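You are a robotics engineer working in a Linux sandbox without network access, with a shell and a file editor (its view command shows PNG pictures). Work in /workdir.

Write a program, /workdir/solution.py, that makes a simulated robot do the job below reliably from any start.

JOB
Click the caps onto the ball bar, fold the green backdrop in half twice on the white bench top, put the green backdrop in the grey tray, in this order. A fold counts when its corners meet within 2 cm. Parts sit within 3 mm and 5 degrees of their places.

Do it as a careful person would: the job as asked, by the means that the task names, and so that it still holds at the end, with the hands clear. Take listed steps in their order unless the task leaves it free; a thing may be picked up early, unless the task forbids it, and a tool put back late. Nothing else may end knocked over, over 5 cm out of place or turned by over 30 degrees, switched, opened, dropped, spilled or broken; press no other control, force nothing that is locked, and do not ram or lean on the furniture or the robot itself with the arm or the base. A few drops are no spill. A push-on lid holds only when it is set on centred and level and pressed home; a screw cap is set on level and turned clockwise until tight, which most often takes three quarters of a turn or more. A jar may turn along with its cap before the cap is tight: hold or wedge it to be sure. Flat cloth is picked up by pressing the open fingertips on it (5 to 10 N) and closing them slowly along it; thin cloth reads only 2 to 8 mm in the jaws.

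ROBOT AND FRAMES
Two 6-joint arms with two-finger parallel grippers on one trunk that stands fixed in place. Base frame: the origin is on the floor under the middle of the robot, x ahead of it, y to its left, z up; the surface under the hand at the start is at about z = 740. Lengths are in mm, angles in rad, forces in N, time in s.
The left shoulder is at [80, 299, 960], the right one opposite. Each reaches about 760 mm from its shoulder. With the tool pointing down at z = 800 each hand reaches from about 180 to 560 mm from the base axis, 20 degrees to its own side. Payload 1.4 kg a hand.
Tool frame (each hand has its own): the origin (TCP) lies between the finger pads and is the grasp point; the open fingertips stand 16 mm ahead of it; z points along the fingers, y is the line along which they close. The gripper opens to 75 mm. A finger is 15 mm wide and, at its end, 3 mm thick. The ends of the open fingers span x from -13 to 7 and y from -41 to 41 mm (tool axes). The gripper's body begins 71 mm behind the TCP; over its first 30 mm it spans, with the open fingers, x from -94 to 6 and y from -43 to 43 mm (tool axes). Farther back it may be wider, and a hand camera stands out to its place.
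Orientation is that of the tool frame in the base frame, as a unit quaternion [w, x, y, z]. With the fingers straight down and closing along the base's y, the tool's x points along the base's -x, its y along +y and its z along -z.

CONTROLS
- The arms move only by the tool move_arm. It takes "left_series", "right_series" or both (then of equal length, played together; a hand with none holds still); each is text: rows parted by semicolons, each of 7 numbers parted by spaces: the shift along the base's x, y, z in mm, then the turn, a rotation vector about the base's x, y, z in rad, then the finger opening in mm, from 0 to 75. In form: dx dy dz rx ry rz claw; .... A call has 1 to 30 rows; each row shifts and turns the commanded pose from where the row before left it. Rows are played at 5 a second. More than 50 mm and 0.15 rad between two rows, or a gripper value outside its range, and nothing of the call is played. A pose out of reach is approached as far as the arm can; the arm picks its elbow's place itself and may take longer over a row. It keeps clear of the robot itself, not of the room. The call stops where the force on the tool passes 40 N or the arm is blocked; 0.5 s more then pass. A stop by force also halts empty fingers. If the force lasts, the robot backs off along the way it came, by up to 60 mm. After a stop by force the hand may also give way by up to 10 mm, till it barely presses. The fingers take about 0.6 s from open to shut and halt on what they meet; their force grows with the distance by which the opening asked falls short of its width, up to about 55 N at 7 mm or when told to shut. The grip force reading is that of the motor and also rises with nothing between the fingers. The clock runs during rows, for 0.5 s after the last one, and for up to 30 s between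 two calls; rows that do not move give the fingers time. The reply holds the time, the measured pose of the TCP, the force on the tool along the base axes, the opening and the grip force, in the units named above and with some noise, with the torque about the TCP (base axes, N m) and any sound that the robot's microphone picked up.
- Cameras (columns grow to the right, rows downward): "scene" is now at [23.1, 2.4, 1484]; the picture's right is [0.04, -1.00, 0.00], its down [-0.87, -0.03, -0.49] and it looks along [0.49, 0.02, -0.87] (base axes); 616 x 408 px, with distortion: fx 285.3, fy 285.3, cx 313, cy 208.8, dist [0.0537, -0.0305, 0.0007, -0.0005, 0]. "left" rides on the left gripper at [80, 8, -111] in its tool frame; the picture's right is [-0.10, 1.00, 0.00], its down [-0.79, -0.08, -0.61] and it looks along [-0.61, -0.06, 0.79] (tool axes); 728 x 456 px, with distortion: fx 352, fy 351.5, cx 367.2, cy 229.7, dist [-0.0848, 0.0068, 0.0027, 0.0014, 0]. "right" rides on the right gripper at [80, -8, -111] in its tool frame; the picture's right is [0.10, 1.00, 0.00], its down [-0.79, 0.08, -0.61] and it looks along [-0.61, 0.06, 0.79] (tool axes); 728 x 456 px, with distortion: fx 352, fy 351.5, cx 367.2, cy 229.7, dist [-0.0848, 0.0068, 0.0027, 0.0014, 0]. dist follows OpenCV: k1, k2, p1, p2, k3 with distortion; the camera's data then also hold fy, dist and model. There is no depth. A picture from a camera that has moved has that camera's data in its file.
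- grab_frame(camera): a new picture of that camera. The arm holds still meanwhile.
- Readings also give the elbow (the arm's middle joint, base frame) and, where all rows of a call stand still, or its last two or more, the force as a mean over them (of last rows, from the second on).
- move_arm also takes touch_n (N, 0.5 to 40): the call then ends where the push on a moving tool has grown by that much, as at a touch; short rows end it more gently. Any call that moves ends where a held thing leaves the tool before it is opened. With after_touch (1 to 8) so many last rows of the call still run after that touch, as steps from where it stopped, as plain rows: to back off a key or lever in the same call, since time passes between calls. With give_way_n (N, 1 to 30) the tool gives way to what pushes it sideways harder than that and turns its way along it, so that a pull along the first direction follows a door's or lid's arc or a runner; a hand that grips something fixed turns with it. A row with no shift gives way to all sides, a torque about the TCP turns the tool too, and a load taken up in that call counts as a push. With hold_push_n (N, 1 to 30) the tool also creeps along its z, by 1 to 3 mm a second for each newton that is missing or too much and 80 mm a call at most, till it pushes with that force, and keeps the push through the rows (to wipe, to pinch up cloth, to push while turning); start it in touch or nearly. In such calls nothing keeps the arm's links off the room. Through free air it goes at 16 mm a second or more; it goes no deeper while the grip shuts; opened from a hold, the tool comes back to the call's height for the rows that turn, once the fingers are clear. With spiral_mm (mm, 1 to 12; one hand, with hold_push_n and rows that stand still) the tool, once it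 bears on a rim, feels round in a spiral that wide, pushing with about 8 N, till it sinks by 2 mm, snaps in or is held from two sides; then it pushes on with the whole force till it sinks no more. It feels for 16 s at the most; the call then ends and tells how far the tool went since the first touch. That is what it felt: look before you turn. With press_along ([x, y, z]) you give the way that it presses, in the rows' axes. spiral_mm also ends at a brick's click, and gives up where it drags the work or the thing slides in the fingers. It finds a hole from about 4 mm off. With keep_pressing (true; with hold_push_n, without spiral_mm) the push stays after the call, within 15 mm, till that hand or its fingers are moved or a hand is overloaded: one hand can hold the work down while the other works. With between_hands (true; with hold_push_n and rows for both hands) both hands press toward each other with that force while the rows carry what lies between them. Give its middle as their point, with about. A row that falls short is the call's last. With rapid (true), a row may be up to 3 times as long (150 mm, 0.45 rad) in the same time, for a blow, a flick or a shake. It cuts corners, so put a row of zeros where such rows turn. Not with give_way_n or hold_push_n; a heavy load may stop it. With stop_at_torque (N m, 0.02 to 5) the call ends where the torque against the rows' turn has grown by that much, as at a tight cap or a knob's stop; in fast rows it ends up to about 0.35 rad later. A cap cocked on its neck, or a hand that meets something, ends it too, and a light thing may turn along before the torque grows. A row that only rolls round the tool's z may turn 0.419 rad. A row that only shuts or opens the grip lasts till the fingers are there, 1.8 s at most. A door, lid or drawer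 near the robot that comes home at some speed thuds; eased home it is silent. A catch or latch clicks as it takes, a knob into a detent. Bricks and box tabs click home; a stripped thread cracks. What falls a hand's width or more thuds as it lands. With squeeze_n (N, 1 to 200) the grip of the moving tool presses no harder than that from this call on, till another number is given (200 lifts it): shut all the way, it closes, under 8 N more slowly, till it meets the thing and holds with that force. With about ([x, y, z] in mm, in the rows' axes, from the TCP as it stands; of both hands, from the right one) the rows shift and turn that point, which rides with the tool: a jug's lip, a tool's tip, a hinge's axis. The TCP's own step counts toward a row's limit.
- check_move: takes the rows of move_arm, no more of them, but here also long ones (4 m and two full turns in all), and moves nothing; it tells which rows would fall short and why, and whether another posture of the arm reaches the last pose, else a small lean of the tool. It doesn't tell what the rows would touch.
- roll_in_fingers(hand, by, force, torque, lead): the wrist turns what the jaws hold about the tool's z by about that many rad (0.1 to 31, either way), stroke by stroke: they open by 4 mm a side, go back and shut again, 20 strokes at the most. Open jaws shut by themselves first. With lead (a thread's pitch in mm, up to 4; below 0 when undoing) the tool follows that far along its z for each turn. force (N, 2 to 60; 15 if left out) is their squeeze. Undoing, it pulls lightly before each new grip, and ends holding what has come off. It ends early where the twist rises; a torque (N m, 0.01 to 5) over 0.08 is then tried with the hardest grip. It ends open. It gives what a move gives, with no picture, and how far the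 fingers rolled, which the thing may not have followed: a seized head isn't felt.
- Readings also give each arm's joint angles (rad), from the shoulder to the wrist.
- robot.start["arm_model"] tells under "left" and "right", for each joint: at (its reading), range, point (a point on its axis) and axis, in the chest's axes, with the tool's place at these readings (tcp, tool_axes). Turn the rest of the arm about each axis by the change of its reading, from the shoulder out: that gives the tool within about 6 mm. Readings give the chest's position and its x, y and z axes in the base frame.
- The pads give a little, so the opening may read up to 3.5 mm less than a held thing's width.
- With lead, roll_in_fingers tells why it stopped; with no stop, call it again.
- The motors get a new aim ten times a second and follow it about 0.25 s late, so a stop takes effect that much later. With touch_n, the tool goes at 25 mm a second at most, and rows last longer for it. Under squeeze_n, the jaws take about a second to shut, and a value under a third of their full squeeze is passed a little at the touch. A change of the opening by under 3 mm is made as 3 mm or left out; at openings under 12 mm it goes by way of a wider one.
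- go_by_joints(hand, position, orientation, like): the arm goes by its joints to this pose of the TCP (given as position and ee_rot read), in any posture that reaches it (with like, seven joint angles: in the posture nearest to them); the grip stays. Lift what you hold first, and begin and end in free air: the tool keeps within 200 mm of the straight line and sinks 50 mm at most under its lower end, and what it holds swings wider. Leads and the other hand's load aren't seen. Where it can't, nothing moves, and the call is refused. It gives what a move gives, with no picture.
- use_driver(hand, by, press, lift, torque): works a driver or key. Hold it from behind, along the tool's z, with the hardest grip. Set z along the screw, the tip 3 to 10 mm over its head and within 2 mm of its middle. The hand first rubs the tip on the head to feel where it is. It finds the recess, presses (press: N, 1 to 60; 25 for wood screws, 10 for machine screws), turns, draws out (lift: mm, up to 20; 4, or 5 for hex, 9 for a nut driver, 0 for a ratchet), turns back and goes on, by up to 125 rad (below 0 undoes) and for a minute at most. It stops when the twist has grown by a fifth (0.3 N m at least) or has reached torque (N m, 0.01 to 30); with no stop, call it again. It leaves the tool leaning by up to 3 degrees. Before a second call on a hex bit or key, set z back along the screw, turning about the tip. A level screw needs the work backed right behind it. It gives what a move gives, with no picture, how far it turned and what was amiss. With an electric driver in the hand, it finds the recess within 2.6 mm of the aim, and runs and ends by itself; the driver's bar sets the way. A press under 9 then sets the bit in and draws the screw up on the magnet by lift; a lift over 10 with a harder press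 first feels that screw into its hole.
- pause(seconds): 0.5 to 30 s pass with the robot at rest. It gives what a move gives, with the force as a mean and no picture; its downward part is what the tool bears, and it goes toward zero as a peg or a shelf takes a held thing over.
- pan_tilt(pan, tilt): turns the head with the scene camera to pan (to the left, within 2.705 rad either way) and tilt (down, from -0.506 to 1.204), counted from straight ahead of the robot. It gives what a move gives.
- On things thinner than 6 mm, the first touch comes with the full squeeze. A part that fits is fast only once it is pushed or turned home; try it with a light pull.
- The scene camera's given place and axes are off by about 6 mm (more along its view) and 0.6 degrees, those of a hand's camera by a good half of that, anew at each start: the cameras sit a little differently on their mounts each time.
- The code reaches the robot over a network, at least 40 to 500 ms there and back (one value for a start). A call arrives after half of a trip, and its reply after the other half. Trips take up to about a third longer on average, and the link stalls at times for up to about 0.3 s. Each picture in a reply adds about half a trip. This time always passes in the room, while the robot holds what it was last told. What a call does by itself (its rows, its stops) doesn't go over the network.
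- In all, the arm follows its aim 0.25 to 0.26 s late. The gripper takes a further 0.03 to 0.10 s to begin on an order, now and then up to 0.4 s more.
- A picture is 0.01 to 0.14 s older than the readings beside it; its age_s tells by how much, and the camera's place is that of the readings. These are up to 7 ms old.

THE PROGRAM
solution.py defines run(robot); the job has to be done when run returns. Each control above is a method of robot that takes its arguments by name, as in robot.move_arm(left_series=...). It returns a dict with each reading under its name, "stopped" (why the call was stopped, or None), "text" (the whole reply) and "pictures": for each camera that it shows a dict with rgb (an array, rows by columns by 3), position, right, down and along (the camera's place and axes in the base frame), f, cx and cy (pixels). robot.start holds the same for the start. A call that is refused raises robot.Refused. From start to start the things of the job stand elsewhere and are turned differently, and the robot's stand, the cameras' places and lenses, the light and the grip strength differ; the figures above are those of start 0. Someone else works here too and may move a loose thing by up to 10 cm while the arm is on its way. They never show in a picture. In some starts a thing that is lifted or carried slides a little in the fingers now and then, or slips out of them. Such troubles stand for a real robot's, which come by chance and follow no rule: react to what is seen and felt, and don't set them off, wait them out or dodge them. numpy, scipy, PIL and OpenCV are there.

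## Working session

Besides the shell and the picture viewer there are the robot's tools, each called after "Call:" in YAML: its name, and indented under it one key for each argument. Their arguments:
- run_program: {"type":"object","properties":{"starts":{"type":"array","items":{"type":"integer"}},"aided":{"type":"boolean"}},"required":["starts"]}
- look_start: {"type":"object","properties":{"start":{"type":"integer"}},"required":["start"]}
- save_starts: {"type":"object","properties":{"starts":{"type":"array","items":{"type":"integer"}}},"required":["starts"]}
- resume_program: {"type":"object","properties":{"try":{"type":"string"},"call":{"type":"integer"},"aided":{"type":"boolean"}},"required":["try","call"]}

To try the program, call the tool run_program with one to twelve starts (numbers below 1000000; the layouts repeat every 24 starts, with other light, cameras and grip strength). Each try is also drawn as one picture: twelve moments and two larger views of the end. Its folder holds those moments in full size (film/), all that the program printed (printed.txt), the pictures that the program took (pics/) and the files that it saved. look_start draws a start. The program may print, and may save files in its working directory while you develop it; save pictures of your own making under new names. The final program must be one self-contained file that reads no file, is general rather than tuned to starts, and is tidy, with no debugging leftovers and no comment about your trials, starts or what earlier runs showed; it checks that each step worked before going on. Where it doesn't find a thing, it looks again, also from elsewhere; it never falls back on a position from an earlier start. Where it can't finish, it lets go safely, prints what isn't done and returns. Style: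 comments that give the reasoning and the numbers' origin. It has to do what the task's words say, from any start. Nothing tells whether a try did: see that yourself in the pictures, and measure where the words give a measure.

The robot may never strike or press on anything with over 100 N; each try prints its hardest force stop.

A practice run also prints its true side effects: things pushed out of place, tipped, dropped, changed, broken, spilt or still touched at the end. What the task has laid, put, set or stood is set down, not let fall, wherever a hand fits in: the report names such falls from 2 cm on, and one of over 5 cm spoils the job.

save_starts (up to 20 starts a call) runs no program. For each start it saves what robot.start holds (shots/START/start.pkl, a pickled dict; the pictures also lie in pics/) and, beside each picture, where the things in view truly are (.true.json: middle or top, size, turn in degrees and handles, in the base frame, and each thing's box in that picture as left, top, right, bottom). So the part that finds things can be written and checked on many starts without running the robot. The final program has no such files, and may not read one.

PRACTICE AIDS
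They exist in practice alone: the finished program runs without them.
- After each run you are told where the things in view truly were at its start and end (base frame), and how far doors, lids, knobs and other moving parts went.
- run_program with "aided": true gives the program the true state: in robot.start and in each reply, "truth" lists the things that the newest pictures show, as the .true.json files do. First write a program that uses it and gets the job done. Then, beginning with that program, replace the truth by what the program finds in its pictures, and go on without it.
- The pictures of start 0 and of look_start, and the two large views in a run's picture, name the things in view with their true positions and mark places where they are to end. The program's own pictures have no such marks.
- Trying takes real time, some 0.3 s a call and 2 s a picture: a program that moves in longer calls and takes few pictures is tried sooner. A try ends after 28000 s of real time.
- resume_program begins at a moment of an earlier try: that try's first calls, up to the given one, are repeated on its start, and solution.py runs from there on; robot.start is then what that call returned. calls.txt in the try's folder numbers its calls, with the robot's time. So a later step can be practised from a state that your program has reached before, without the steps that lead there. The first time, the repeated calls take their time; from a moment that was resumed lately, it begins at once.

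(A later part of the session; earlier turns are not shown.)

```bash
cd /workdir && ls && wc -l src/* && cat build.py && cat src/a_base.py
```

```text
__pycache__
build.py
cams.pkl
cl.sh
cm.py
cnt
crop.py
dev.py
fing.pkl
fitcam.py
fiterr.py
fiterr0.py
fiterr2.py
fitfing.py
fitgeo.py
k0.py
kin.py
lay.py
lg.sh
lib.py
mont.py
pics
plan.py
runs
s2.sh
shots
show.sh
sn.sh
solution.py
src
src_bak_0330
start0
t1.py
t10.py
t11.py
t12.py
t13.py
t14.py
t15.py
t16.py
t17.py
t18.py
t19.py
t2.py
t20.py
t21.py
t22.py
t23.py
t24.py
t25.py
t26.py
t27.py
t28.py
t29.py
t3.py
t30.py
t31.py
t4.py
t5.py
t6.py
t7.py
t8.py
t9.py
tab.py
v
vis.py
x1.py
x10.py
x11.py
x12.py
x13.py
x14.py
x15.py
x16.py
x17.py
x18.py
x19.py
x2.py
x20.py
x21.py
x22.py
x23.py
x24.py
x25.py
x26.py
x27.py
x28.py
x29.py
x3.py
x30.py
x31.py
x32.py
x33.py
x34.py
x35.py
x36.py
x37.py
x38.py
x39.py
x4.py
x5.py
x6.py
x7.py
x8.py
x9.py
xdev.py
  151 src/a_base.py
  598 src/b_vision.py
  117 src/b_zroom.py
  376 src/c_motion.py
  401 src/d_caps.py
 1643 total
import glob,sys,re
final='final' in sys.argv
s=''.join(open(f).read() for f in sorted(glob.glob('/workdir/src/[a-y]_*.py')))
if final:
    s=re.sub(r'(?ms)^[ ]*#DEV\{\n.*?#DEV\}\n','',s)
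    s=''.join(l for l in s.splitlines(True) if '#DEV' not in l)
    open('/workdir/solution.py','w').write(s)
else:
    open('/workdir/lib.py','w').write(s)
    ex=[a for a in sys.argv[1:] if a.endswith('.py')]
    if ex or 'dev' in sys.argv: open('/workdir/solution.py','w').write(s+''.join('\n\n'+open(e).read() for e in ex))
import cv2
import numpy as np
from scipy.spatial.transform import Rotation

# --------------------------------------------------------------------------------------
# Geometry. Lengths are in mm, angles in rad, and a pose is a pair (position, 3x3 axes).
# --------------------------------------------------------------------------------------

BENCH_Z = 740.0
UP = np.array([0.0, 0.0, 1.0])
SIDE = {"left": 1.0, "right": -1.0}
DEG = np.pi / 180


class Failure(Exception):
    """A step of the job cannot be finished."""


def unit(v):
    v = np.asarray(v, float)
    return v / (np.linalg.norm(v, axis=-1, keepdims=True) + 1e-12)


def turn(rotvec):
    return Rotation.from_rotvec(rotvec).as_matrix()


def turn_between(start, end):
    """The rotation vector, in base axes, that takes the axes `start` to `end`."""
    return Rotation.from_matrix(end @ start.T).as_rotvec()


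def turn_about(axis, angle):
    c, s = np.cos(angle), np.sin(angle)
    i, j = (axis + 1) % 3, (axis + 2) % 3
    m = np.eye(3)
    m[i, i], m[i, j], m[j, i], m[j, j] = c, -s, s, c
    return m


def level(angle):
    """The horizontal unit vector with this heading."""
    return np.array([np.cos(angle), np.sin(angle), 0.0])


def heading(v):
    return np.arctan2(v[1], v[0])


def tool_axes(yaw=0.0, lean=0.0, side=0.0):
    """Fingers down and closing along y, then leaned to the left, leaned forward and yawed."""
    return turn_about(2, yaw) @ turn_about(1, -lean) @ turn_about(0, side) @ np.diag([-1.0, 1, -1])


def shifted(pose, step):
    return pose[0] + step, pose[1]


def blend(a, b, t):
    return a[0] + t * (b[0] - a[0]), turn(t * turn_between(a[1], b[1])) @ a[1]


def from_frame(frame, local):
    """Points given along, across and by height in a frame (x, y, heading) on the floor."""
    return np.asarray(local, float) @ turn_about(2, frame[2]).T + [frame[0], frame[1], 0]


def in_frame(frame, points):
    return (points - np.array([frame[0], frame[1], 0])) @ turn_about(2, frame[2])


def cylinder(centre, axis, radius, length, count=40):
    """Points on the two end circles of a cylinder."""
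    u = unit(np.cross(axis, [0.31, 0.52, 0.8]))
    a = np.linspace(0, 2 * np.pi, count, endpoint=False)[:, None]
    ring = centre + radius * (np.cos(a) * u + np.sin(a) * np.cross(axis, u))
    return np.vstack([ring + axis * length / 2, ring - axis * length / 2])


def grid(*values):
    """All combinations of the values, one to a row."""
    return np.stack(np.meshgrid(*values, indexing="ij"), -1).reshape(-1, len(values)).astype(float)


def slopes(function, x, step):
    """A function's value at x and its Jacobian by forward differences."""
    value = function(x)
    return value, np.array([(function(x + d) - value) / h for d, h in zip(np.diag(step), step)]).T


# --------------------------------------------------------------------------------------
# Kinematics. The link lengths and joint ranges are those of robot.start["arm_model"];
# its third, fixed joint is left out. The ranges of the elbow and the fifth joint are cut
# short, where the arm folds onto itself or the wrist's axes line up.
# --------------------------------------------------------------------------------------

UPPER_ARM = 264.0
FOREARM = np.array([245.0, 0.0, 60.0])
WRIST_LINK = 74.0
HAND_LINK = np.array([44.0, 0.0, 166.3])  # wrist centre to TCP, in tool axes
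FLANGE_TO_TOOL = np.array([[0, 0, 1.0], [0, 1, 0], [-1, 0, 0]])
JOINT_LOW = np.array([-2.583, -1.536, 0.035, -1.536, 0.22, -2.059])
JOINT_HIGH = np.array([3.019, 2.059, 2.75, 1.536, 2.92, 2.059])
JOINT_MIDDLE = np.array([0.0, 0.4, 1.5, 1.1, 1.57, 0.0])


def arm_root(hand):
    return np.array([60.0, 300.0 * SIDE[hand], 960.0])


def arm_chain(hand, q):
    """A point on each joint's axis, the axes, and the tool's pose."""
    s = SIDE[hand]
    r = turn_about(2, -s * q[0])
    across = r[:, 1]
    shoulder = arm_root(hand) + 20 * r[:, 0]
    r = r @ turn_about(1, q[1])
    elbow = shoulder + UPPER_ARM * r[:, 2]
    r = r @ turn_about(1, q[2] - np.pi / 2)
    pitch = elbow + r @ FOREARM
    r = r @ turn_about(1, q[3])
    wrist = pitch + WRIST_LINK * r[:, 0]
    tool = r @ turn_about(2, s * (q[4] - np.pi / 2)) @ turn_about(0, -s * q[5]) @ FLANGE_TO_TOOL
    points = np.array([arm_root(hand), shoulder, elbow, pitch, wrist, wrist])
    axes = np.array([-s * UP, across, across, across, s * r[:, 2], -s * tool[:, 2]])
    return points, axes, (wrist + tool @ HAND_LINK, tool)


def forward(hand, q):
    return arm_chain(hand, q)[2]


def inverse(hand, position, axes):
    """Elbow-up joint angles for one pose or many, and the reach left over (mm)."""
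    s = SIDE[hand]
    w = position - axes @ HAND_LINK - arm_root(hand)
    azimuth = np.arctan2(w[..., 1], w[..., 0])
    c, n = np.cos(azimuth)[..., None], np.sin(azimuth)[..., None]
    outward = c * axes[..., 0, :] + n * axes[..., 1, :]
    sideways = c * axes[..., 1, :] - n * axes[..., 0, :]
    yaw = np.arcsin(np.clip(sideways[..., 2], -1, 1))
    roll = np.arctan2(sideways[..., 0], sideways[..., 1])
    pitch = np.pi / 2 + np.arctan2(-outward[..., 2], -axes[..., 2, 2])
    u = np.hypot(w[..., 0], w[..., 1]) - 20 - WRIST_LINK * np.cos(pitch)
    v = w[..., 2] + WRIST_LINK * np.sin(pitch)
    a, b = UPPER_ARM, np.linalg.norm(FOREARM)
    bend = np.arccos(np.clip((u * u + v * v - a * a - b * b) / (2 * a * b), -1, 1))
    shoulder = np.arctan2(u, v) - np.arctan2(b * np.sin(bend), a + b * np.cos(bend))
    elbow = bend + np.arctan2(FOREARM[2], FOREARM[0])
    q = [-s * azimuth, shoulder, elbow, pitch - shoulder - elbow + np.pi / 2, np.pi / 2 + s * yaw, -s * roll]
    return np.stack(q, -1), a + b - np.hypot(u, v)
```

```bash
cd /workdir && cat src/b_vision.py
```

```text
# --------------------------------------------------------------------------------------
# Pictures
# --------------------------------------------------------------------------------------

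# Straight pieces of the open left gripper's outline, clockwise as its camera sees them:
# start and end in tool axes, triangulated from pictures of the open and shut fingers.
# The right gripper is its mirror image.
FINGER_OUTLINE = np.array([
    [-38.6, -60.5, -60.6, 6.3, -60.2, -60.9], [7.2, -60.4, -51.3, 7.1, -44.5, -13.1],
    [7.2, -43.1, -8.6, 7.0, -39.4, 13.4], [6.7, -38.9, 15.4, 6.6, -37.0, 14.6],
    [-9.7, -38.4, 17.1, -54.5, -40.1, -38.1], [0.1, -19.1, -68.7, 0.1, 0.9, -68.7],
    [7.1, 7.9, -62.1, 6.2, 25.2, -61.6], [-38.8, 38.0, -29.1, -2.3, 35.8, 10.3],
    [6.8, 37.4, 14.6, 7.1, 38.8, 14.7], [7.1, 39.5, 12.6, 7.1, 43.4, -8.7],
    [7.2, 44.3, -12.9, 7.4, 58.3, -46.6], [6.9, 59.6, -51.2, 6.7, 59.8, -65.5],
    [3.6, 61.2, -67.4, -33.0, 61.1, -67.4]]).reshape(-1, 2, 3)
# A finger is a tapering plate. For some z: the x of its back edge and its thickness.
# Its front edge is at x = 7 throughout.
FINGER_SECTIONS = [(16, -7, 3), (6, -17, 4.5), (-6, -28, 6), (-20, -41, 10), (-32, -53, 15),
                   (-42, -66, 19), (-52, -94, 24), (-70, -94, 24)]
BLUR_SHRINK = 0.5  # px by which glare from the white bench eats into a dark or red outline


def gripper_parts(opening):
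    """Convex pieces, in tool axes, that cover what a hand camera sees of its own gripper."""
    parts = [grid((-60, 6), (-62, 62), (-68, -100))]
    for s in (1, -1):
        for pair in ((0, 2), (2, 5), (5, 7)):
            sections = [FINGER_SECTIONS[i] for i in pair]
            parts.append(np.vstack([grid((max(x, -66), 7.5), s * (opening / 2 + np.array([0, t])), [z])
                                    for z, x, t in sections]))
        parts.append(grid((-30, 7), s * (opening / 2 + np.array([-36, 25])), (-61, -76)))
    return parts


def grown(mask, pixels):
    disc = cv2.getStructuringElement(cv2.MORPH_ELLIPSE, (2 * pixels + 1,) * 2)
    return cv2.dilate(mask.astype(np.uint8), disc) > 0


class View:
    """One picture with its lens model and the best estimate of the camera's pose."""

    def __init__(self, camera, picture):
        self.camera = camera
        self.rgb = np.asarray(picture["rgb"])
        self.focal = np.array([picture["f"], picture.get("fy", picture["f"])], float)
        self.centre = np.array([picture["cx"], picture["cy"]], float)
        self.dist = np.array(picture.get("dist", np.zeros(5)), float)
        u, _, v = np.linalg.svd(np.array([picture[k] for k in ("right", "down", "along")], float).T)
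        self.read_pose = (np.array(picture["position"], float), u @ v)
        self.pose = self.read_pose
        self.hidden = np.zeros(self.rgb.shape[:2], bool)
        r, g, b = cv2.split(cv2.GaussianBlur(self.rgb.astype(np.float32) / 255, (0, 0), 0.8))
        # Each field is high inside the kind of thing it is named for.
        self.field = {"red": r - np.maximum(g, b), "green": g - np.maximum(r, b),
                      "dark": -np.maximum(r, np.maximum(g, b)), "white": np.minimum(r, np.minimum(g, b))}
        # Ratios do not change with the light; the 0.1 keeps grain in black things out.
        self.red = self.field["red"] > 0.3 * (r + 0.1)
        self.green = self.field["green"] > 0.14 * (g + 0.1)

    def flat(self, points, pose=None):
        """Undistorted image coordinates (x / z, y / z) of points in space."""
        position, axes = self.pose if pose is None else pose
        local = (points - position) @ axes
        return local[..., :2] / np.maximum(local[..., 2:], 1.0)

    def distort(self, flat):
        k1, k2, p1, p2, k3 = self.dist
        x, y = np.moveaxis(flat, -1, 0)
        r = np.minimum(x * x + y * y, 2.0)  # the polynomial folds back outside the picture
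        gain = 1 + r * (k1 + r * (k2 + r * k3))
        skew = np.minimum(1, 2.0 / (x * x + y * y + 1e-9))
        bent = np.stack([x * gain + skew * (2 * p1 * x * y + p2 * (3 * x * x + y * y)),
                         y * gain + skew * (2 * p2 * x * y + p1 * (x * x + 3 * y * y))], -1)
        return np.clip(bent * self.focal + self.centre, -5000, 5000)

    def pixels(self, points, pose=None):
        return self.distort(self.flat(points, pose))

    def on_plane(self, pixels, z):
        """Where the rays through these pixels meet the level z."""
        pixels = np.asarray(pixels, float)
        flat = (pixels - self.centre) / self.focal
        for _ in range(8):
            flat = flat + (pixels - self.distort(flat)) / self.focal
        ray = np.concatenate([flat, np.ones_like(flat[..., :1])], -1) @ self.pose[1].T
        return self.pose[0] + ray * (z - self.pose[0][2]) / np.minimum(ray[..., 2:], -0.02)

    @staticmethod
    def sample(image, pixels, outside):
        """The image's values at the nearest pixels."""
        x, y = np.moveaxis(np.rint(pixels).astype(int), -1, 0)
        inside = (x >= 0) & (y >= 0) & (x < image.shape[1]) & (y < image.shape[0])
        return np.where(inside, image[y * inside, x * inside], outside)

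    def sees(self, points):
        return ~self.sample(self.hidden, self.pixels(points), True)

    def cover(self, bodies, pose=None, grow=0):
        """The mask of the pixels that these convex bodies (clouds of points) cover."""
        mask = np.zeros(self.hidden.shape, np.uint8)
        for body in bodies:
            rim = self.outline(body, pose, gap=6, whole=True)[1]
            if len(rim):
                cv2.fillPoly(mask, [np.rint(rim).astype(np.int32)], 1)
        return grown(mask, grow)

    def outline(self, body, pose=None, gap=4, whole=False):
        """Points along a convex body's silhouette, with their pixels and outward normals."""
        pose = self.pose if pose is None else pose
        depth = (body - pose[0]) @ pose[1][:, 2]
        body, depth = body[depth > 10], depth[depth > 10]
        if len(body) < 3:
            return np.zeros((0, 3)), np.zeros((0, 2)), np.zeros((0, 2))
        flat = self.flat(body, pose)
        hull = cv2.convexHull(flat.astype(np.float32), returnPoints=False)[:, 0]
        a, b = hull, np.roll(hull, -1)
        run = np.r_[0, np.cumsum(np.linalg.norm(flat[b] - flat[a], axis=1))]
        spots = np.linspace(0, run[-1], int(min(run[-1] * self.focal[0] / gap, 500)) + 8, endpoint=False)
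        if whole:
            spots = np.union1d(spots, run[:-1])
        k = np.clip(np.searchsorted(run, spots, "right") - 1, 0, len(a) - 1)
        a, b, t = a[k], b[k], (spots - run[k]) / (run[k + 1] - run[k] + 1e-12)
        t = t * depth[a] / (t * depth[a] + (1 - t) * depth[b])
        points = body[a] + t[:, None] * (body[b] - body[a])
        here = self.flat(points, pose)
        pixels = self.distort(here)
        tangent = unit(self.distort(here + 1e-3 * unit(flat[b] - flat[a])) - pixels)
        return points, pixels, tangent[:, ::-1] * [1, -1]

    def find_edges(self, kind, pixels, normals, reach, hidden):
        """The steepest fall of a field along each normal: its pixel, and the fall over 2 px."""
        if not len(pixels):
            return pixels, np.zeros(0)
        steps = np.arange(-reach - 1.5, reach + 1.6, 0.5)
        spots = (pixels[:, None] + steps[:, None] * normals[:, None]).astype(np.float32)
        profile = cv2.remap(self.field[kind], spots[..., 0], spots[..., 1], cv2.INTER_LINEAR,
                            borderMode=cv2.BORDER_REPLICATE)
        blind = self.sample(hidden, spots, True)
        fall = np.where(blind[:, :-4] | blind[:, 4:], 0, profile[:, :-4] - profile[:, 4:])
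        k, rows = fall[:, 1:-1].argmax(1) + 1, np.arange(len(fall))
        before, peak, after = fall[rows, k - 1], fall[rows, k], fall[rows, k + 1]
        is_peak = (np.minimum(before, after) > 0) & (peak >= np.maximum(before, after))
        offset = steps[k + 2] + is_peak * 0.25 * (before - after) / np.minimum(before - 2 * peak + after, -1e-6)
        return pixels + offset[:, None] * normals, peak * is_peak


def robust_step(misfit, x, prior, step, scale, noise=1.5):
    """Gauss-Newton steps on pixel misfits with Cauchy weights, with a zero-mean prior on x.

    `prior` is an information matrix. Neighbouring edge points err together, hence a noise
    of 1.5 px although each is found to 0.3 px. Gives x, its information and the misfits.
    """
    for _ in range(3):
        r, jacobian = slopes(misfit, x, step)
        weighted = jacobian.T / (1 + (r / scale) ** 2) / noise ** 2
        information = weighted @ jacobian + prior
        x = x - np.linalg.solve(information, weighted @ r + prior @ x)
    return x, information, misfit(x)


def nudged(pose, x):
    """A pose shifted by x[:3] and turned by x[3:6], both along its parent's axes."""
    return pose[0] + x[:3], turn(x[3:6]) @ pose[1]


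POSE_STEP = np.array([0.1] * 3 + [3e-4] * 3)


def nominal_mount(hand):
    """A hand camera's pose in tool axes as the robot reports it."""
    s = SIDE[hand]
    along = unit([-0.6094, -0.0597 * s, 0.7906])
    right = unit(np.cross([-0.7869, -0.0771 * s, -0.6123], along))
    return np.array([80.5, 7.7 * s, -110.8]), np.c_[right, np.cross(along, right), along]


def fit_mount(view):
    """The camera's true pose in tool axes, from the outline of the fully open fingers."""
    s, nominal = SIDE[view.camera], nominal_mount(view.camera)
    ends = FINGER_OUTLINE * [1, s, 1]
    counts = np.clip(np.linalg.norm(ends[:, 1] - ends[:, 0], axis=1) / 4, 3, 14).astype(int)
    points = np.vstack([np.linspace(a, b, n) for (a, b), n in zip(ends, counts)])
    pixels = view.pixels(points, nominal)
    ahead = view.pixels(points + 0.01 * np.repeat(ends[:, 1] - ends[:, 0], counts, 0), nominal)
    normals = s * unit(ahead - pixels)[:, ::-1] * [1, -1]
    # The mount is some mm off, up to 30 px on the fingers: search before fitting.
    shifts = grid(*[np.arange(-9, 9.1, 1.0)] * 3)
    trial = view.pixels(points - shifts[:, None], nominal)
    contrast = sum(w * view.sample(view.field["dark"], trial - w * 4 * normals, -0.5) for w in (1, -1))
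    x = np.r_[shifts[np.clip(contrast, -0.25, 0.25).sum(1).argmax()], 0, 0, 0]
    prior = np.diag(1 / np.array([2.5] * 3 + [0.3 * DEG] * 3) ** 2)
    for reach in (6, 4, 2, 2):
        found, strength = view.find_edges("dark", view.pixels(points, nudged(nominal, x)), normals, reach,
                                          np.zeros_like(view.hidden))

        def misfit(y):
            return (((view.pixels(points, nudged(nominal, y)) - found) * normals).sum(1) + 0.65)[strength > 0.06]

        x, _, r = robust_step(misfit, x, prior, POSE_STEP, reach / 3, noise=0.7)
    return nudged(nominal, x), np.sum(np.abs(r) < 1) / len(points)


# --------------------------------------------------------------------------------------
# The ball bar and the caps, with sizes measured in calibrated pictures
# --------------------------------------------------------------------------------------

BAR_LENGTH, BAR_WIDTH, BAR_TOP = 260.0, 44.0, BENCH_Z + 17.5
BALL_SPOTS, BALL_RADIUS, BALL_Z = (-105.0, -35.0, 35.0, 105.0), 15.0, BENCH_Z + 46.5
COLLAR_RADIUS, COLLAR_TOP = 16.0, BENCH_Z + 24.0  # the bright disc at the foot of each stem
CAP_RADIUS, CAP_LENGTH = 19.0, 50.0
SEATED_Z = BAR_TOP + CAP_LENGTH / 2


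def cap_body(centre, axis):
    """A cap's silhouette shape; both of its ends have a small bevel."""
    return np.vstack([cylinder(centre, axis, CAP_RADIUS, CAP_LENGTH - 2.5),
                      cylinder(centre, axis, CAP_RADIUS - 1.2, CAP_LENGTH - 0.5)])


def bar_bodies(bar, eye, capped):
    """(kind, points) for the convex parts of the bar that a camera at `eye` can see."""
    slab = np.vstack([grid((-a, a), (-b, b), (BENCH_Z, BAR_TOP))
                      for a, b in ((BAR_LENGTH / 2, BAR_WIDTH / 2 - 2), (BAR_LENGTH / 2 - 2, BAR_WIDTH / 2))])
    bodies = [("dark", from_frame(bar, slab))]
    for k, along in enumerate(BALL_SPOTS):
        ball, collar, seat = from_frame(bar, [[along, 0, z] for z in (BALL_Z, COLLAR_TOP - 3, SEATED_Z)])
        if k in capped:
            bodies.append(("red", cap_body(seat, UP)))
            continue
        sight = ball - eye
        near = BALL_RADIUS ** 2 / (sight @ sight)
        bodies.append(("white", cylinder(ball - near * sight, unit(sight), BALL_RADIUS * np.sqrt(1 - near), 0)))
        bodies.append(("collar", cylinder(collar, UP, COLLAR_RADIUS, 6)))
    return bodies


def search_bar(view, poses):
    """How well each bar pose fits: dark between the balls, bright balls, bright bench around."""
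    dark = [[x, y, BAR_TOP] for x in (-126, -70, 0, 70, 126) for y in (-15, 15)]
    dark += [[x, y, BAR_TOP - 4] for x in (-105, -35, 35, 105) for y in (-20, 20)]
    around = [[x, y, BENCH_Z + 8] for x in (-110, -70, 0, 70, 110) for y in (-38, 38)]
    around += [[x, y, BENCH_Z + 8] for x in (-146, 146) for y in (-12, 12)]
    c, s = np.cos(poses[:, 2:]), np.sin(poses[:, 2:])
    value = -view.field["dark"] / np.percentile(-view.field["dark"], 80)
    brightness = np.where(view.red, 1, np.clip((value - 0.35) / 0.35, 0, 1))
    brightness = np.where(view.hidden, 0.5, brightness)
    score = 0
    for local, sign in ((dark, -1), (around, 1), ([[x, 0, BALL_Z] for x in BALL_SPOTS], 1)):
        x, y, z = np.array(local, float).T
        points = np.stack([poses[:, :1] + c * x - s * y, poses[:, 1:2] + s * x + c * y, 0 * c + z], -1)
        score = score + sign * (2 * view.sample(brightness, view.pixels(points), 0.5) - 1).mean(1) / 3
    return score


def find_bar(view):
    """The bar's pose (x, y, heading) that fits a view best, or None."""
    poses = grid(np.arange(250, 700, 8), np.arange(50, 550, 6), np.arange(-40, 41, 8) * DEG)
    best = poses[search_bar(view, poses).argmax()]
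    poses = best + grid(np.arange(-12, 13, 2), np.arange(-8, 9, 1), np.arange(-6, 7, 1) * DEG)
    score = search_bar(view, poses)
    view.bar_score = score.max()  #DEV
    return poses[score > score.max() - 0.02].mean(0) if score.max() > 0.6 else None


LYING_Z, STANDING_Z = BENCH_Z + CAP_RADIUS, BENCH_Z + CAP_LENGTH / 2


def match_cap(view, caps, reach):
    """Slides each guess at a cap up to `reach` mm over the picture to meet a red outline.

    Gives the best one, moved there along its own level, and its mean contrast.
    """
    best = (None, 0.0)
    redness = np.where(view.hidden, np.nan, np.clip(view.field["red"], 0, 0.3) / 0.3)
    for centre, axis in caps:
        _, pixels, normals = view.outline(cap_body(centre, axis), gap=3)
        scale = view.focal[0] / np.linalg.norm(centre - view.pose[0])
        shifts = grid(*[np.arange(-reach, reach + 1, 1.5) * scale] * 2)
        spots, probe = pixels + shifts[:, None], max(1.3, 2 * scale) * normals
        inside, outside = (view.sample(redness, spots + side * probe, np.nan) for side in (-1, 1))
        score = np.nan_to_num(inside - outside, nan=0.2).sum(1) / max(len(pixels), 1)
        if score.max() > best[1]:
            best = (view.on_plane(view.pixels(centre) + shifts[score.argmax()], centre[2]), axis), score.max()
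< truncated lines 287-310 >
...       place, offsets = nudged((cap[0], local.T), y @ ways)
            return ((view.pixels(place + offsets.T) - found) * normals).sum(1)[good] - BLUR_SHRINK

        x, _, r = robust_step(misfit, x, np.diag(1 / np.square(spread)), np.array(spread) / 100, reach / 3)
    return nudged(cap, x @ ways), np.sum(np.abs(r) < max(1, 0.6 * scale)) / len(points)


def fit_resting_cap(view, cap):
    """Fits a cap that rests on something: its place, its heading, and a little its height."""
    return fit_cap(view, cap, np.eye(6)[[0, 1, 2, 5]], [15, 15, 1.5, 0.3])


def find_cap(view, near, reach):
    """The cap, lying or standing on the bench, within `reach` mm of a point; None if there is none."""
    for reach in (reach, 6):
        guesses = [(raised(near, LYING_Z), level(a)) for a in np.arange(0, 180, 12) * DEG]
        cap, contrast = match_cap(view, guesses + [(raised(near, STANDING_Z), -UP)], reach)
        if contrast < 0.3:
            return None
        near = cap[0]
    cap, share = fit_resting_cap(view, cap)
    view.cap_fit = (contrast, share)  #DEV
    return cap if share > 0.4 else None


def end_brightness(view, cap):
    """The end of a cap that faces the camera: its outward axis, how squarely it shows, and
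    how bright its middle is against its rim. An open end has a dark middle."""
    centre, axis = cap
    outward = axis * np.sign((view.pose[0] - centre) @ axis)
    end = centre + outward * CAP_LENGTH / 2
    middle, rim = (view.pixels(np.vstack([cylinder(end, outward, r, 0, 24) for r in radii])) for radii in ((4, 8, 11), (17,)))
    if view.sample(view.hidden, middle, True).mean() > 0.3:
        return outward, 0.0, 1.0
    red = np.where(view.hidden, np.nan, view.rgb[..., 0])
    dark, bright = np.nanpercentile(view.sample(red, middle, np.nan), 30), np.nanmedian(view.sample(red, rim, np.nan))
    return outward, outward @ unit(view.pose[0] - end), dark / bright


# --------------------------------------------------------------------------------------
# The cloth
# --------------------------------------------------------------------------------------

CLOTH_Z = BENCH_Z + 1.0


def raised(points, z=CLOTH_Z):
    points = np.asarray(points, float)[..., :2]
    return np.concatenate([points, np.full_like(points[..., :1], z)], -1)


def fit_line(points, scale):
    """A robust line through 2D points: a point on it, its direction and the share that fits."""
    middle, along = np.median(points, 0), unit(np.median(points[len(points) // 2:], 0) - np.median(points[:len(points) // 2], 0))
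    for width in (3 * scale, scale, scale):
        weight = 1 / (1 + ((points - middle) @ [-along[1], along[0]] / width) ** 2)
        middle = weight @ points / weight.sum()
        along = np.linalg.svd((points - middle) * np.sqrt(weight)[:, None], full_matrices=False)[2][0]
    return middle, along, np.mean(np.abs((points - middle) @ [-along[1], along[0]]) < scale)


def find_corner(view, corners, k, doubt, z=CLOTH_Z, span=70.0):
    """Where corner k of a flat green polygon shows, from its two edges; None if it does not."""
    corners = raised(corners, z)
    corner, ways = corners[k], [unit(corners[(k + d) % 4] - corners[k]) for d in (1, -1)]
    pixel_size = np.linalg.norm(corner - view.pose[0]) / view.focal[0]
    for reach in (np.clip(doubt / pixel_size, 3, 40), 3):
        lines = []
        for way, other in (ways, ways[::-1]):
            points = corner + np.linspace(max(6, 2.5 * pixel_size), span, 20)[:, None] * way
            pixels = view.pixels(points)
            normals = unit(view.pixels(points + way) - pixels)[:, ::-1] * [1, -1]
            normals *= -np.sign(((view.pixels(points + other) - pixels) * normals).sum(1))[:, None]
            found, strength = view.find_edges("green", pixels, normals, reach, view.hidden)
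            good = (strength > 0.035) & view.sample(view.green, found - 3 * normals, False) \
                & (view.sample(view.field["white"], found + 3 * normals, 0) > 0.3)  # bench, not arm, beyond it
            if good.sum() < 9 or not good[:8].any():
                return None
            middle, along, share = fit_line(view.on_plane(found[good], z)[:, :2], 0.4 + 0.5 * pixel_size)
            if (share < 0.7 and reach == 3) or abs(along @ way[:2]) < 0.95:
                return None
            lines.append((middle, along * np.sign(along @ way[:2])))
        (a, u), (b, v) = lines
        corner, ways = raised(a + u * np.linalg.solve(np.c_[u, -v], b - a)[0], z), [raised(u, 0), raised(v, 0)]
    return corner


# --------------------------------------------------------------------------------------
# Self-calibration
# --------------------------------------------------------------------------------------

class Calibration:
    """A Kalman filter over the errors of the readings and the places of fixed landmarks.

    A joint's true angle is its reading plus an offset, a share of its travel, and play that
    depends on which way the motor pulls; the tool and the arm's root are some mm out of place
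    too. Each picture of the bar, or of the cloth's corners, measures the camera's true pose
    and so corrects these. The usual values and their spreads are from fits to such pictures.
    """

    ARM_USUAL = np.r_[np.array([0, -1.0, 0.8] + [0] * 9 + [-0.2, -0.09, -0.02, -0.1, -0.1, -0.07]) * DEG, 0.5, 0, -2.5, 0, 0, 0]
    ARM_SPREAD = np.r_[np.array([1.5, 0.8, 0.8, 3, 3, 3] + [0.6] * 6 + [0.08] * 6) * DEG, 1, 1, 2, 8, 4, 3]
    INDEX = {"left": np.arange(24), "right": np.arange(24, 48), "scene": np.arange(48, 54),
             "bar": np.arange(54, 57), "cloth": np.arange(57, 65)}
    VIEW_SPREAD = np.array([0.5] * 3 + [0.15 * DEG] * 3)  # what the model leaves unexplained

    def __init__(self):
        self.x = np.r_[self.ARM_USUAL, self.ARM_USUAL, np.zeros(17)]
        self.cov = np.diag(np.r_[self.ARM_SPREAD, self.ARM_SPREAD, [5.0] * 3, [0.6 * DEG] * 3, np.ones(11)] ** 2)
        self.mount = {hand: nominal_mount(hand) for hand in SIDE}
        # The tool is read degrees wrong but only millimetres out of place, so these errors
        # must nearly cancel in the middle of the work space.
        for hand, s in SIDE.items():
            q = inverse(hand, np.array([430.0, 300 * s, 880]), tool_axes())[0]
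            link = slopes(lambda x: self.tool_pose(hand, q, 0.0, x)[0], self.x, np.full(len(self.x), 1e-4))[1]
            self.cov -= self.cov @ link.T @ np.linalg.solve(link @ self.cov @ link.T + 3.0 ** 2 * np.eye(3), link @ self.cov)

    @property
    def bar(self):
        return self.x[self.INDEX["bar"]]

    @property
    def cloth(self):
        return self.x[self.INDEX["cloth"]].reshape(4, 2)

    def set_landmark(self, name, value, spread):
        i = self.INDEX[name]
        self.x[i] = np.ravel(value)
        self.cov[i, :] = self.cov[:, i] = 0
        self.cov[i, i] = np.square(spread)

    def loosen(self, name, spread):
        """Allows for a landmark having been pushed about."""
        i = self.INDEX[name]
        self.cov[i, i] += np.square(spread)

    def joint_error(self, hand, q, pull, x=None):
        e = (self.x if x is None else x)[self.INDEX[hand]]
        return e[:6] + e[6:12] * (q - JOINT_MIDDLE) + e[12:18] * pull

    def tool_pose(self, hand, q, pull, x=None):
        e = (self.x if x is None else x)[self.INDEX[hand]]
        position, axes = forward(hand, q + self.joint_error(hand, q, pull, x))
        return position + axes @ e[18:21] + e[21:], axes

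    def motor_angles(self, hand, pose, pull=0.0):
        """The readings at which the tool truly has this pose, and the reach left over."""
        e = self.x[self.INDEX[hand]]
        q, spare = inverse(hand, pose[0] - pose[1] @ e[18:21] - e[21:], pose[1])
        return q - self.joint_error(hand, q - self.joint_error(hand, q, pull), pull), spare

    def camera_pose(self, view, x=None):
        if view.camera == "scene":
            e = (self.x if x is None else x)[self.INDEX["scene"]]
            position, axes = view.read_pose
            return position + axes @ e[:3], axes @ turn(e[3:])
        position, axes = self.tool_pose(view.camera, view.q, view.pull, x)
        offset, facing = self.mount[view.camera]
        return position + axes @ offset, axes @ facing

    def local_problem(self, view, landmark):
        """The view's unknowns are its camera's pose and one landmark: their slopes and spread."""
        pose = self.camera_pose(view)
        used = np.r_[self.INDEX[view.camera], self.INDEX[landmark]]

        def local(values):
            x = self.x.copy()
            x[used] = values
            position, axes = self.camera_pose(view, x)
            return np.r_[position, turn_between(pose[1], axes), x[self.INDEX[landmark]]]

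        link = np.zeros((6 + len(self.INDEX[landmark]), len(self.x)))
        link[:, used] = slopes(local, self.x[used], np.full(len(used), 1e-4))[1]
        spread = link @ self.cov @ link.T
        spread[:6, :6] += np.diag(self.VIEW_SPREAD ** 2)
        return pose, link, np.linalg.inv(spread)

    def absorb(self, link, prior, step, information):
        """Carries the solution of a view's local problem over to the whole state."""
        gain = self.cov @ link.T @ prior
        self.x = self.x + gain @ step
        self.cov = self.cov - gain @ (np.linalg.inv(prior) - np.linalg.inv(information)) @ gain.T
        self.cov = (self.cov + self.cov.T) / 2

    def see_bar(self, view, capped=(), unsure=()):
        """Fits the bar's outlines in a view and learns from them. True if they fitted.

        `capped` are the balls with a seated cap; what stands at those in `unsure` is ignored.
        """
        pose, link, prior = self.local_problem(view, "bar")
        bar = self.bar
        ignored = view.hidden | view.cover([cylinder(from_frame(bar, [BALL_SPOTS[k], 0, BALL_Z + 5]), UP, 27, 70)
                                            for k in unsure], pose)
        not_red = ignored | grown(view.red, 2)

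        def edges(x, reach):
            camera, place = nudged(pose, x), bar + x[6:]
            bodies = bar_bodies(place, camera[0], capped)
            covers = [view.cover([body], camera, 2) for _, body in bodies]
            ranges = [np.linalg.norm(body.mean(0) - camera[0]) for _, body in bodies]
            rows = []
            for i, (kind, body) in enumerate(bodies):
                if kind == "collar":
                    continue
                points, pixels, normals = view.outline(body, camera)
                keep = ~view.sample(ignored if kind == "red" else not_red, pixels, True)
                for j, (other, _) in enumerate(bodies):
                    if j not in (0, i) and (i == 0 or other == "collar" or ranges[j] < ranges[i]):
                        keep &= ~view.sample(covers[j], pixels, False)
                if kind == "white":  # a ball stands out only against the dark bar
                    keep &= view.sample(covers[0], pixels + 5 * normals, False)
                points, pixels, normals = points[keep], pixels[keep], normals[keep]
                found, strength = view.find_edges(kind, pixels, normals, reach, ignored if kind == "red" else not_red)
                local = in_frame(place, points)
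                rows.append(np.c_[local, found, normals, strength, np.full(len(found), BLUR_SHRINK * (kind != "white")),
                                  np.full(len(found), kind == "red")])
            return np.vstack(rows)

        # Start from the picture shift, within what is still uncertain, that meets most edges.
        rows = edges(np.zeros(9), 1)
        if len(rows) < 30:
            return False
        spread = np.linalg.inv(prior)
        middle = rows[:, :3].mean(0)
        _, move = slopes(lambda x: view.pixels(from_frame(bar + x[6:], middle), nudged(pose, x)), np.zeros(9),
                         np.r_[POSE_STEP, 0.1, 0.1, 3e-4])
        doubt = move @ spread @ move.T
        span = np.clip(3 * np.sqrt(np.diag(doubt)), 4, 70)
        shifts = grid(*[np.arange(-s, s + 1, 2.0) for s in span])
        spots = view.pixels(from_frame(bar, rows[:, :3]), pose) + shifts[:, None]
        sign = np.where(rows[:, 8] > 0, 1, -1)
        fall = 0
        for side in (1, -1):
            probe = spots - 3.5 * side * rows[:, 5:7]
            value = np.where(rows[:, 9] > 0, view.sample(view.field["red"], probe, np.nan),
                             sign * view.sample(view.field["dark"], probe, np.nan))
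            fall = fall + side * np.where(view.sample(view.hidden, probe, True), np.nan, value)
        best = shifts[np.clip(np.nan_to_num(fall), -0.3, 0.3).sum(1).argmax()]
        x = spread @ move.T @ np.linalg.solve(doubt + np.eye(2), best)

        for reach in (9, 6, 4, 2, 2):
            rows = edges(x, reach)
            expected, rows = len(rows), rows[rows[:, 7] > 0.08]
            if len(rows) < 25:
                return False

            def misfit(y):
                gap = view.pixels(from_frame(bar + y[6:], rows[:, :3]), nudged(pose, y)) - rows[:, 3:5]
                return (gap * rows[:, 5:7]).sum(1) - rows[:, 8]

            x, information, r = robust_step(misfit, x, prior, np.r_[POSE_STEP, 0.1, 0.1, 3e-4], reach / 3)
        view.bar_fit = (np.sum(np.abs(r) < 1.2) / expected, x @ prior @ x, expected)  #DEV
        if np.sum(np.abs(r) < 1.2) < 0.6 * expected or x @ prior @ x > 80:
            return False
        self.absorb(link, prior, x, information)
        view.pose = nudged(pose, x)
        return True

    def see_cloth(self, view):
        """Learns from the corners of the cloth while it lies open. Gives how many were used."""
        pose, link, prior = self.local_problem(view, "cloth")
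        view.pose, corners, step = pose, self.cloth, np.r_[POSE_STEP, np.full(8, 0.1)]
        spread, seen = np.linalg.inv(prior), {}

        def pixels(x):
            return view.pixels(raised(corners + x[6:].reshape(4, 2)), nudged(pose, x))

        move = slopes(lambda x: pixels(x).ravel(), np.zeros(14), step)[1].reshape(4, 2, -1)
        sizes = np.linalg.norm(raised(corners) - pose[0], axis=1) / view.focal[0]
        for k in range(4):
            doubt = 3 * np.sqrt(np.trace(move[k] @ spread @ move[k].T)) * sizes[k]
            found = find_corner(view, corners, k, doubt + 3)
            if found is not None:
                seen[k] = view.pixels(found)
        if not seen:
            return 0
        keys = list(seen)
        noise = np.hypot(0.5, 0.7 / sizes[keys])[:, None]  # px; the cloth's own corner is good to 0.7 mm

        def misfit(x):
            return ((pixels(x)[keys] - list(seen.values())) / noise).ravel()

        x, information, r = robust_step(misfit, np.zeros(14), prior, step, np.inf, noise=1.0)
        view.cloth_fit = (len(keys), x @ prior @ x + r @ r)  #DEV
        if x @ prior @ x + r @ r > 12 + 5 * len(keys):
            return 0
        self.absorb(link, prior, x, information)
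        view.pose = nudged(pose, x)
        return len(keys)
```

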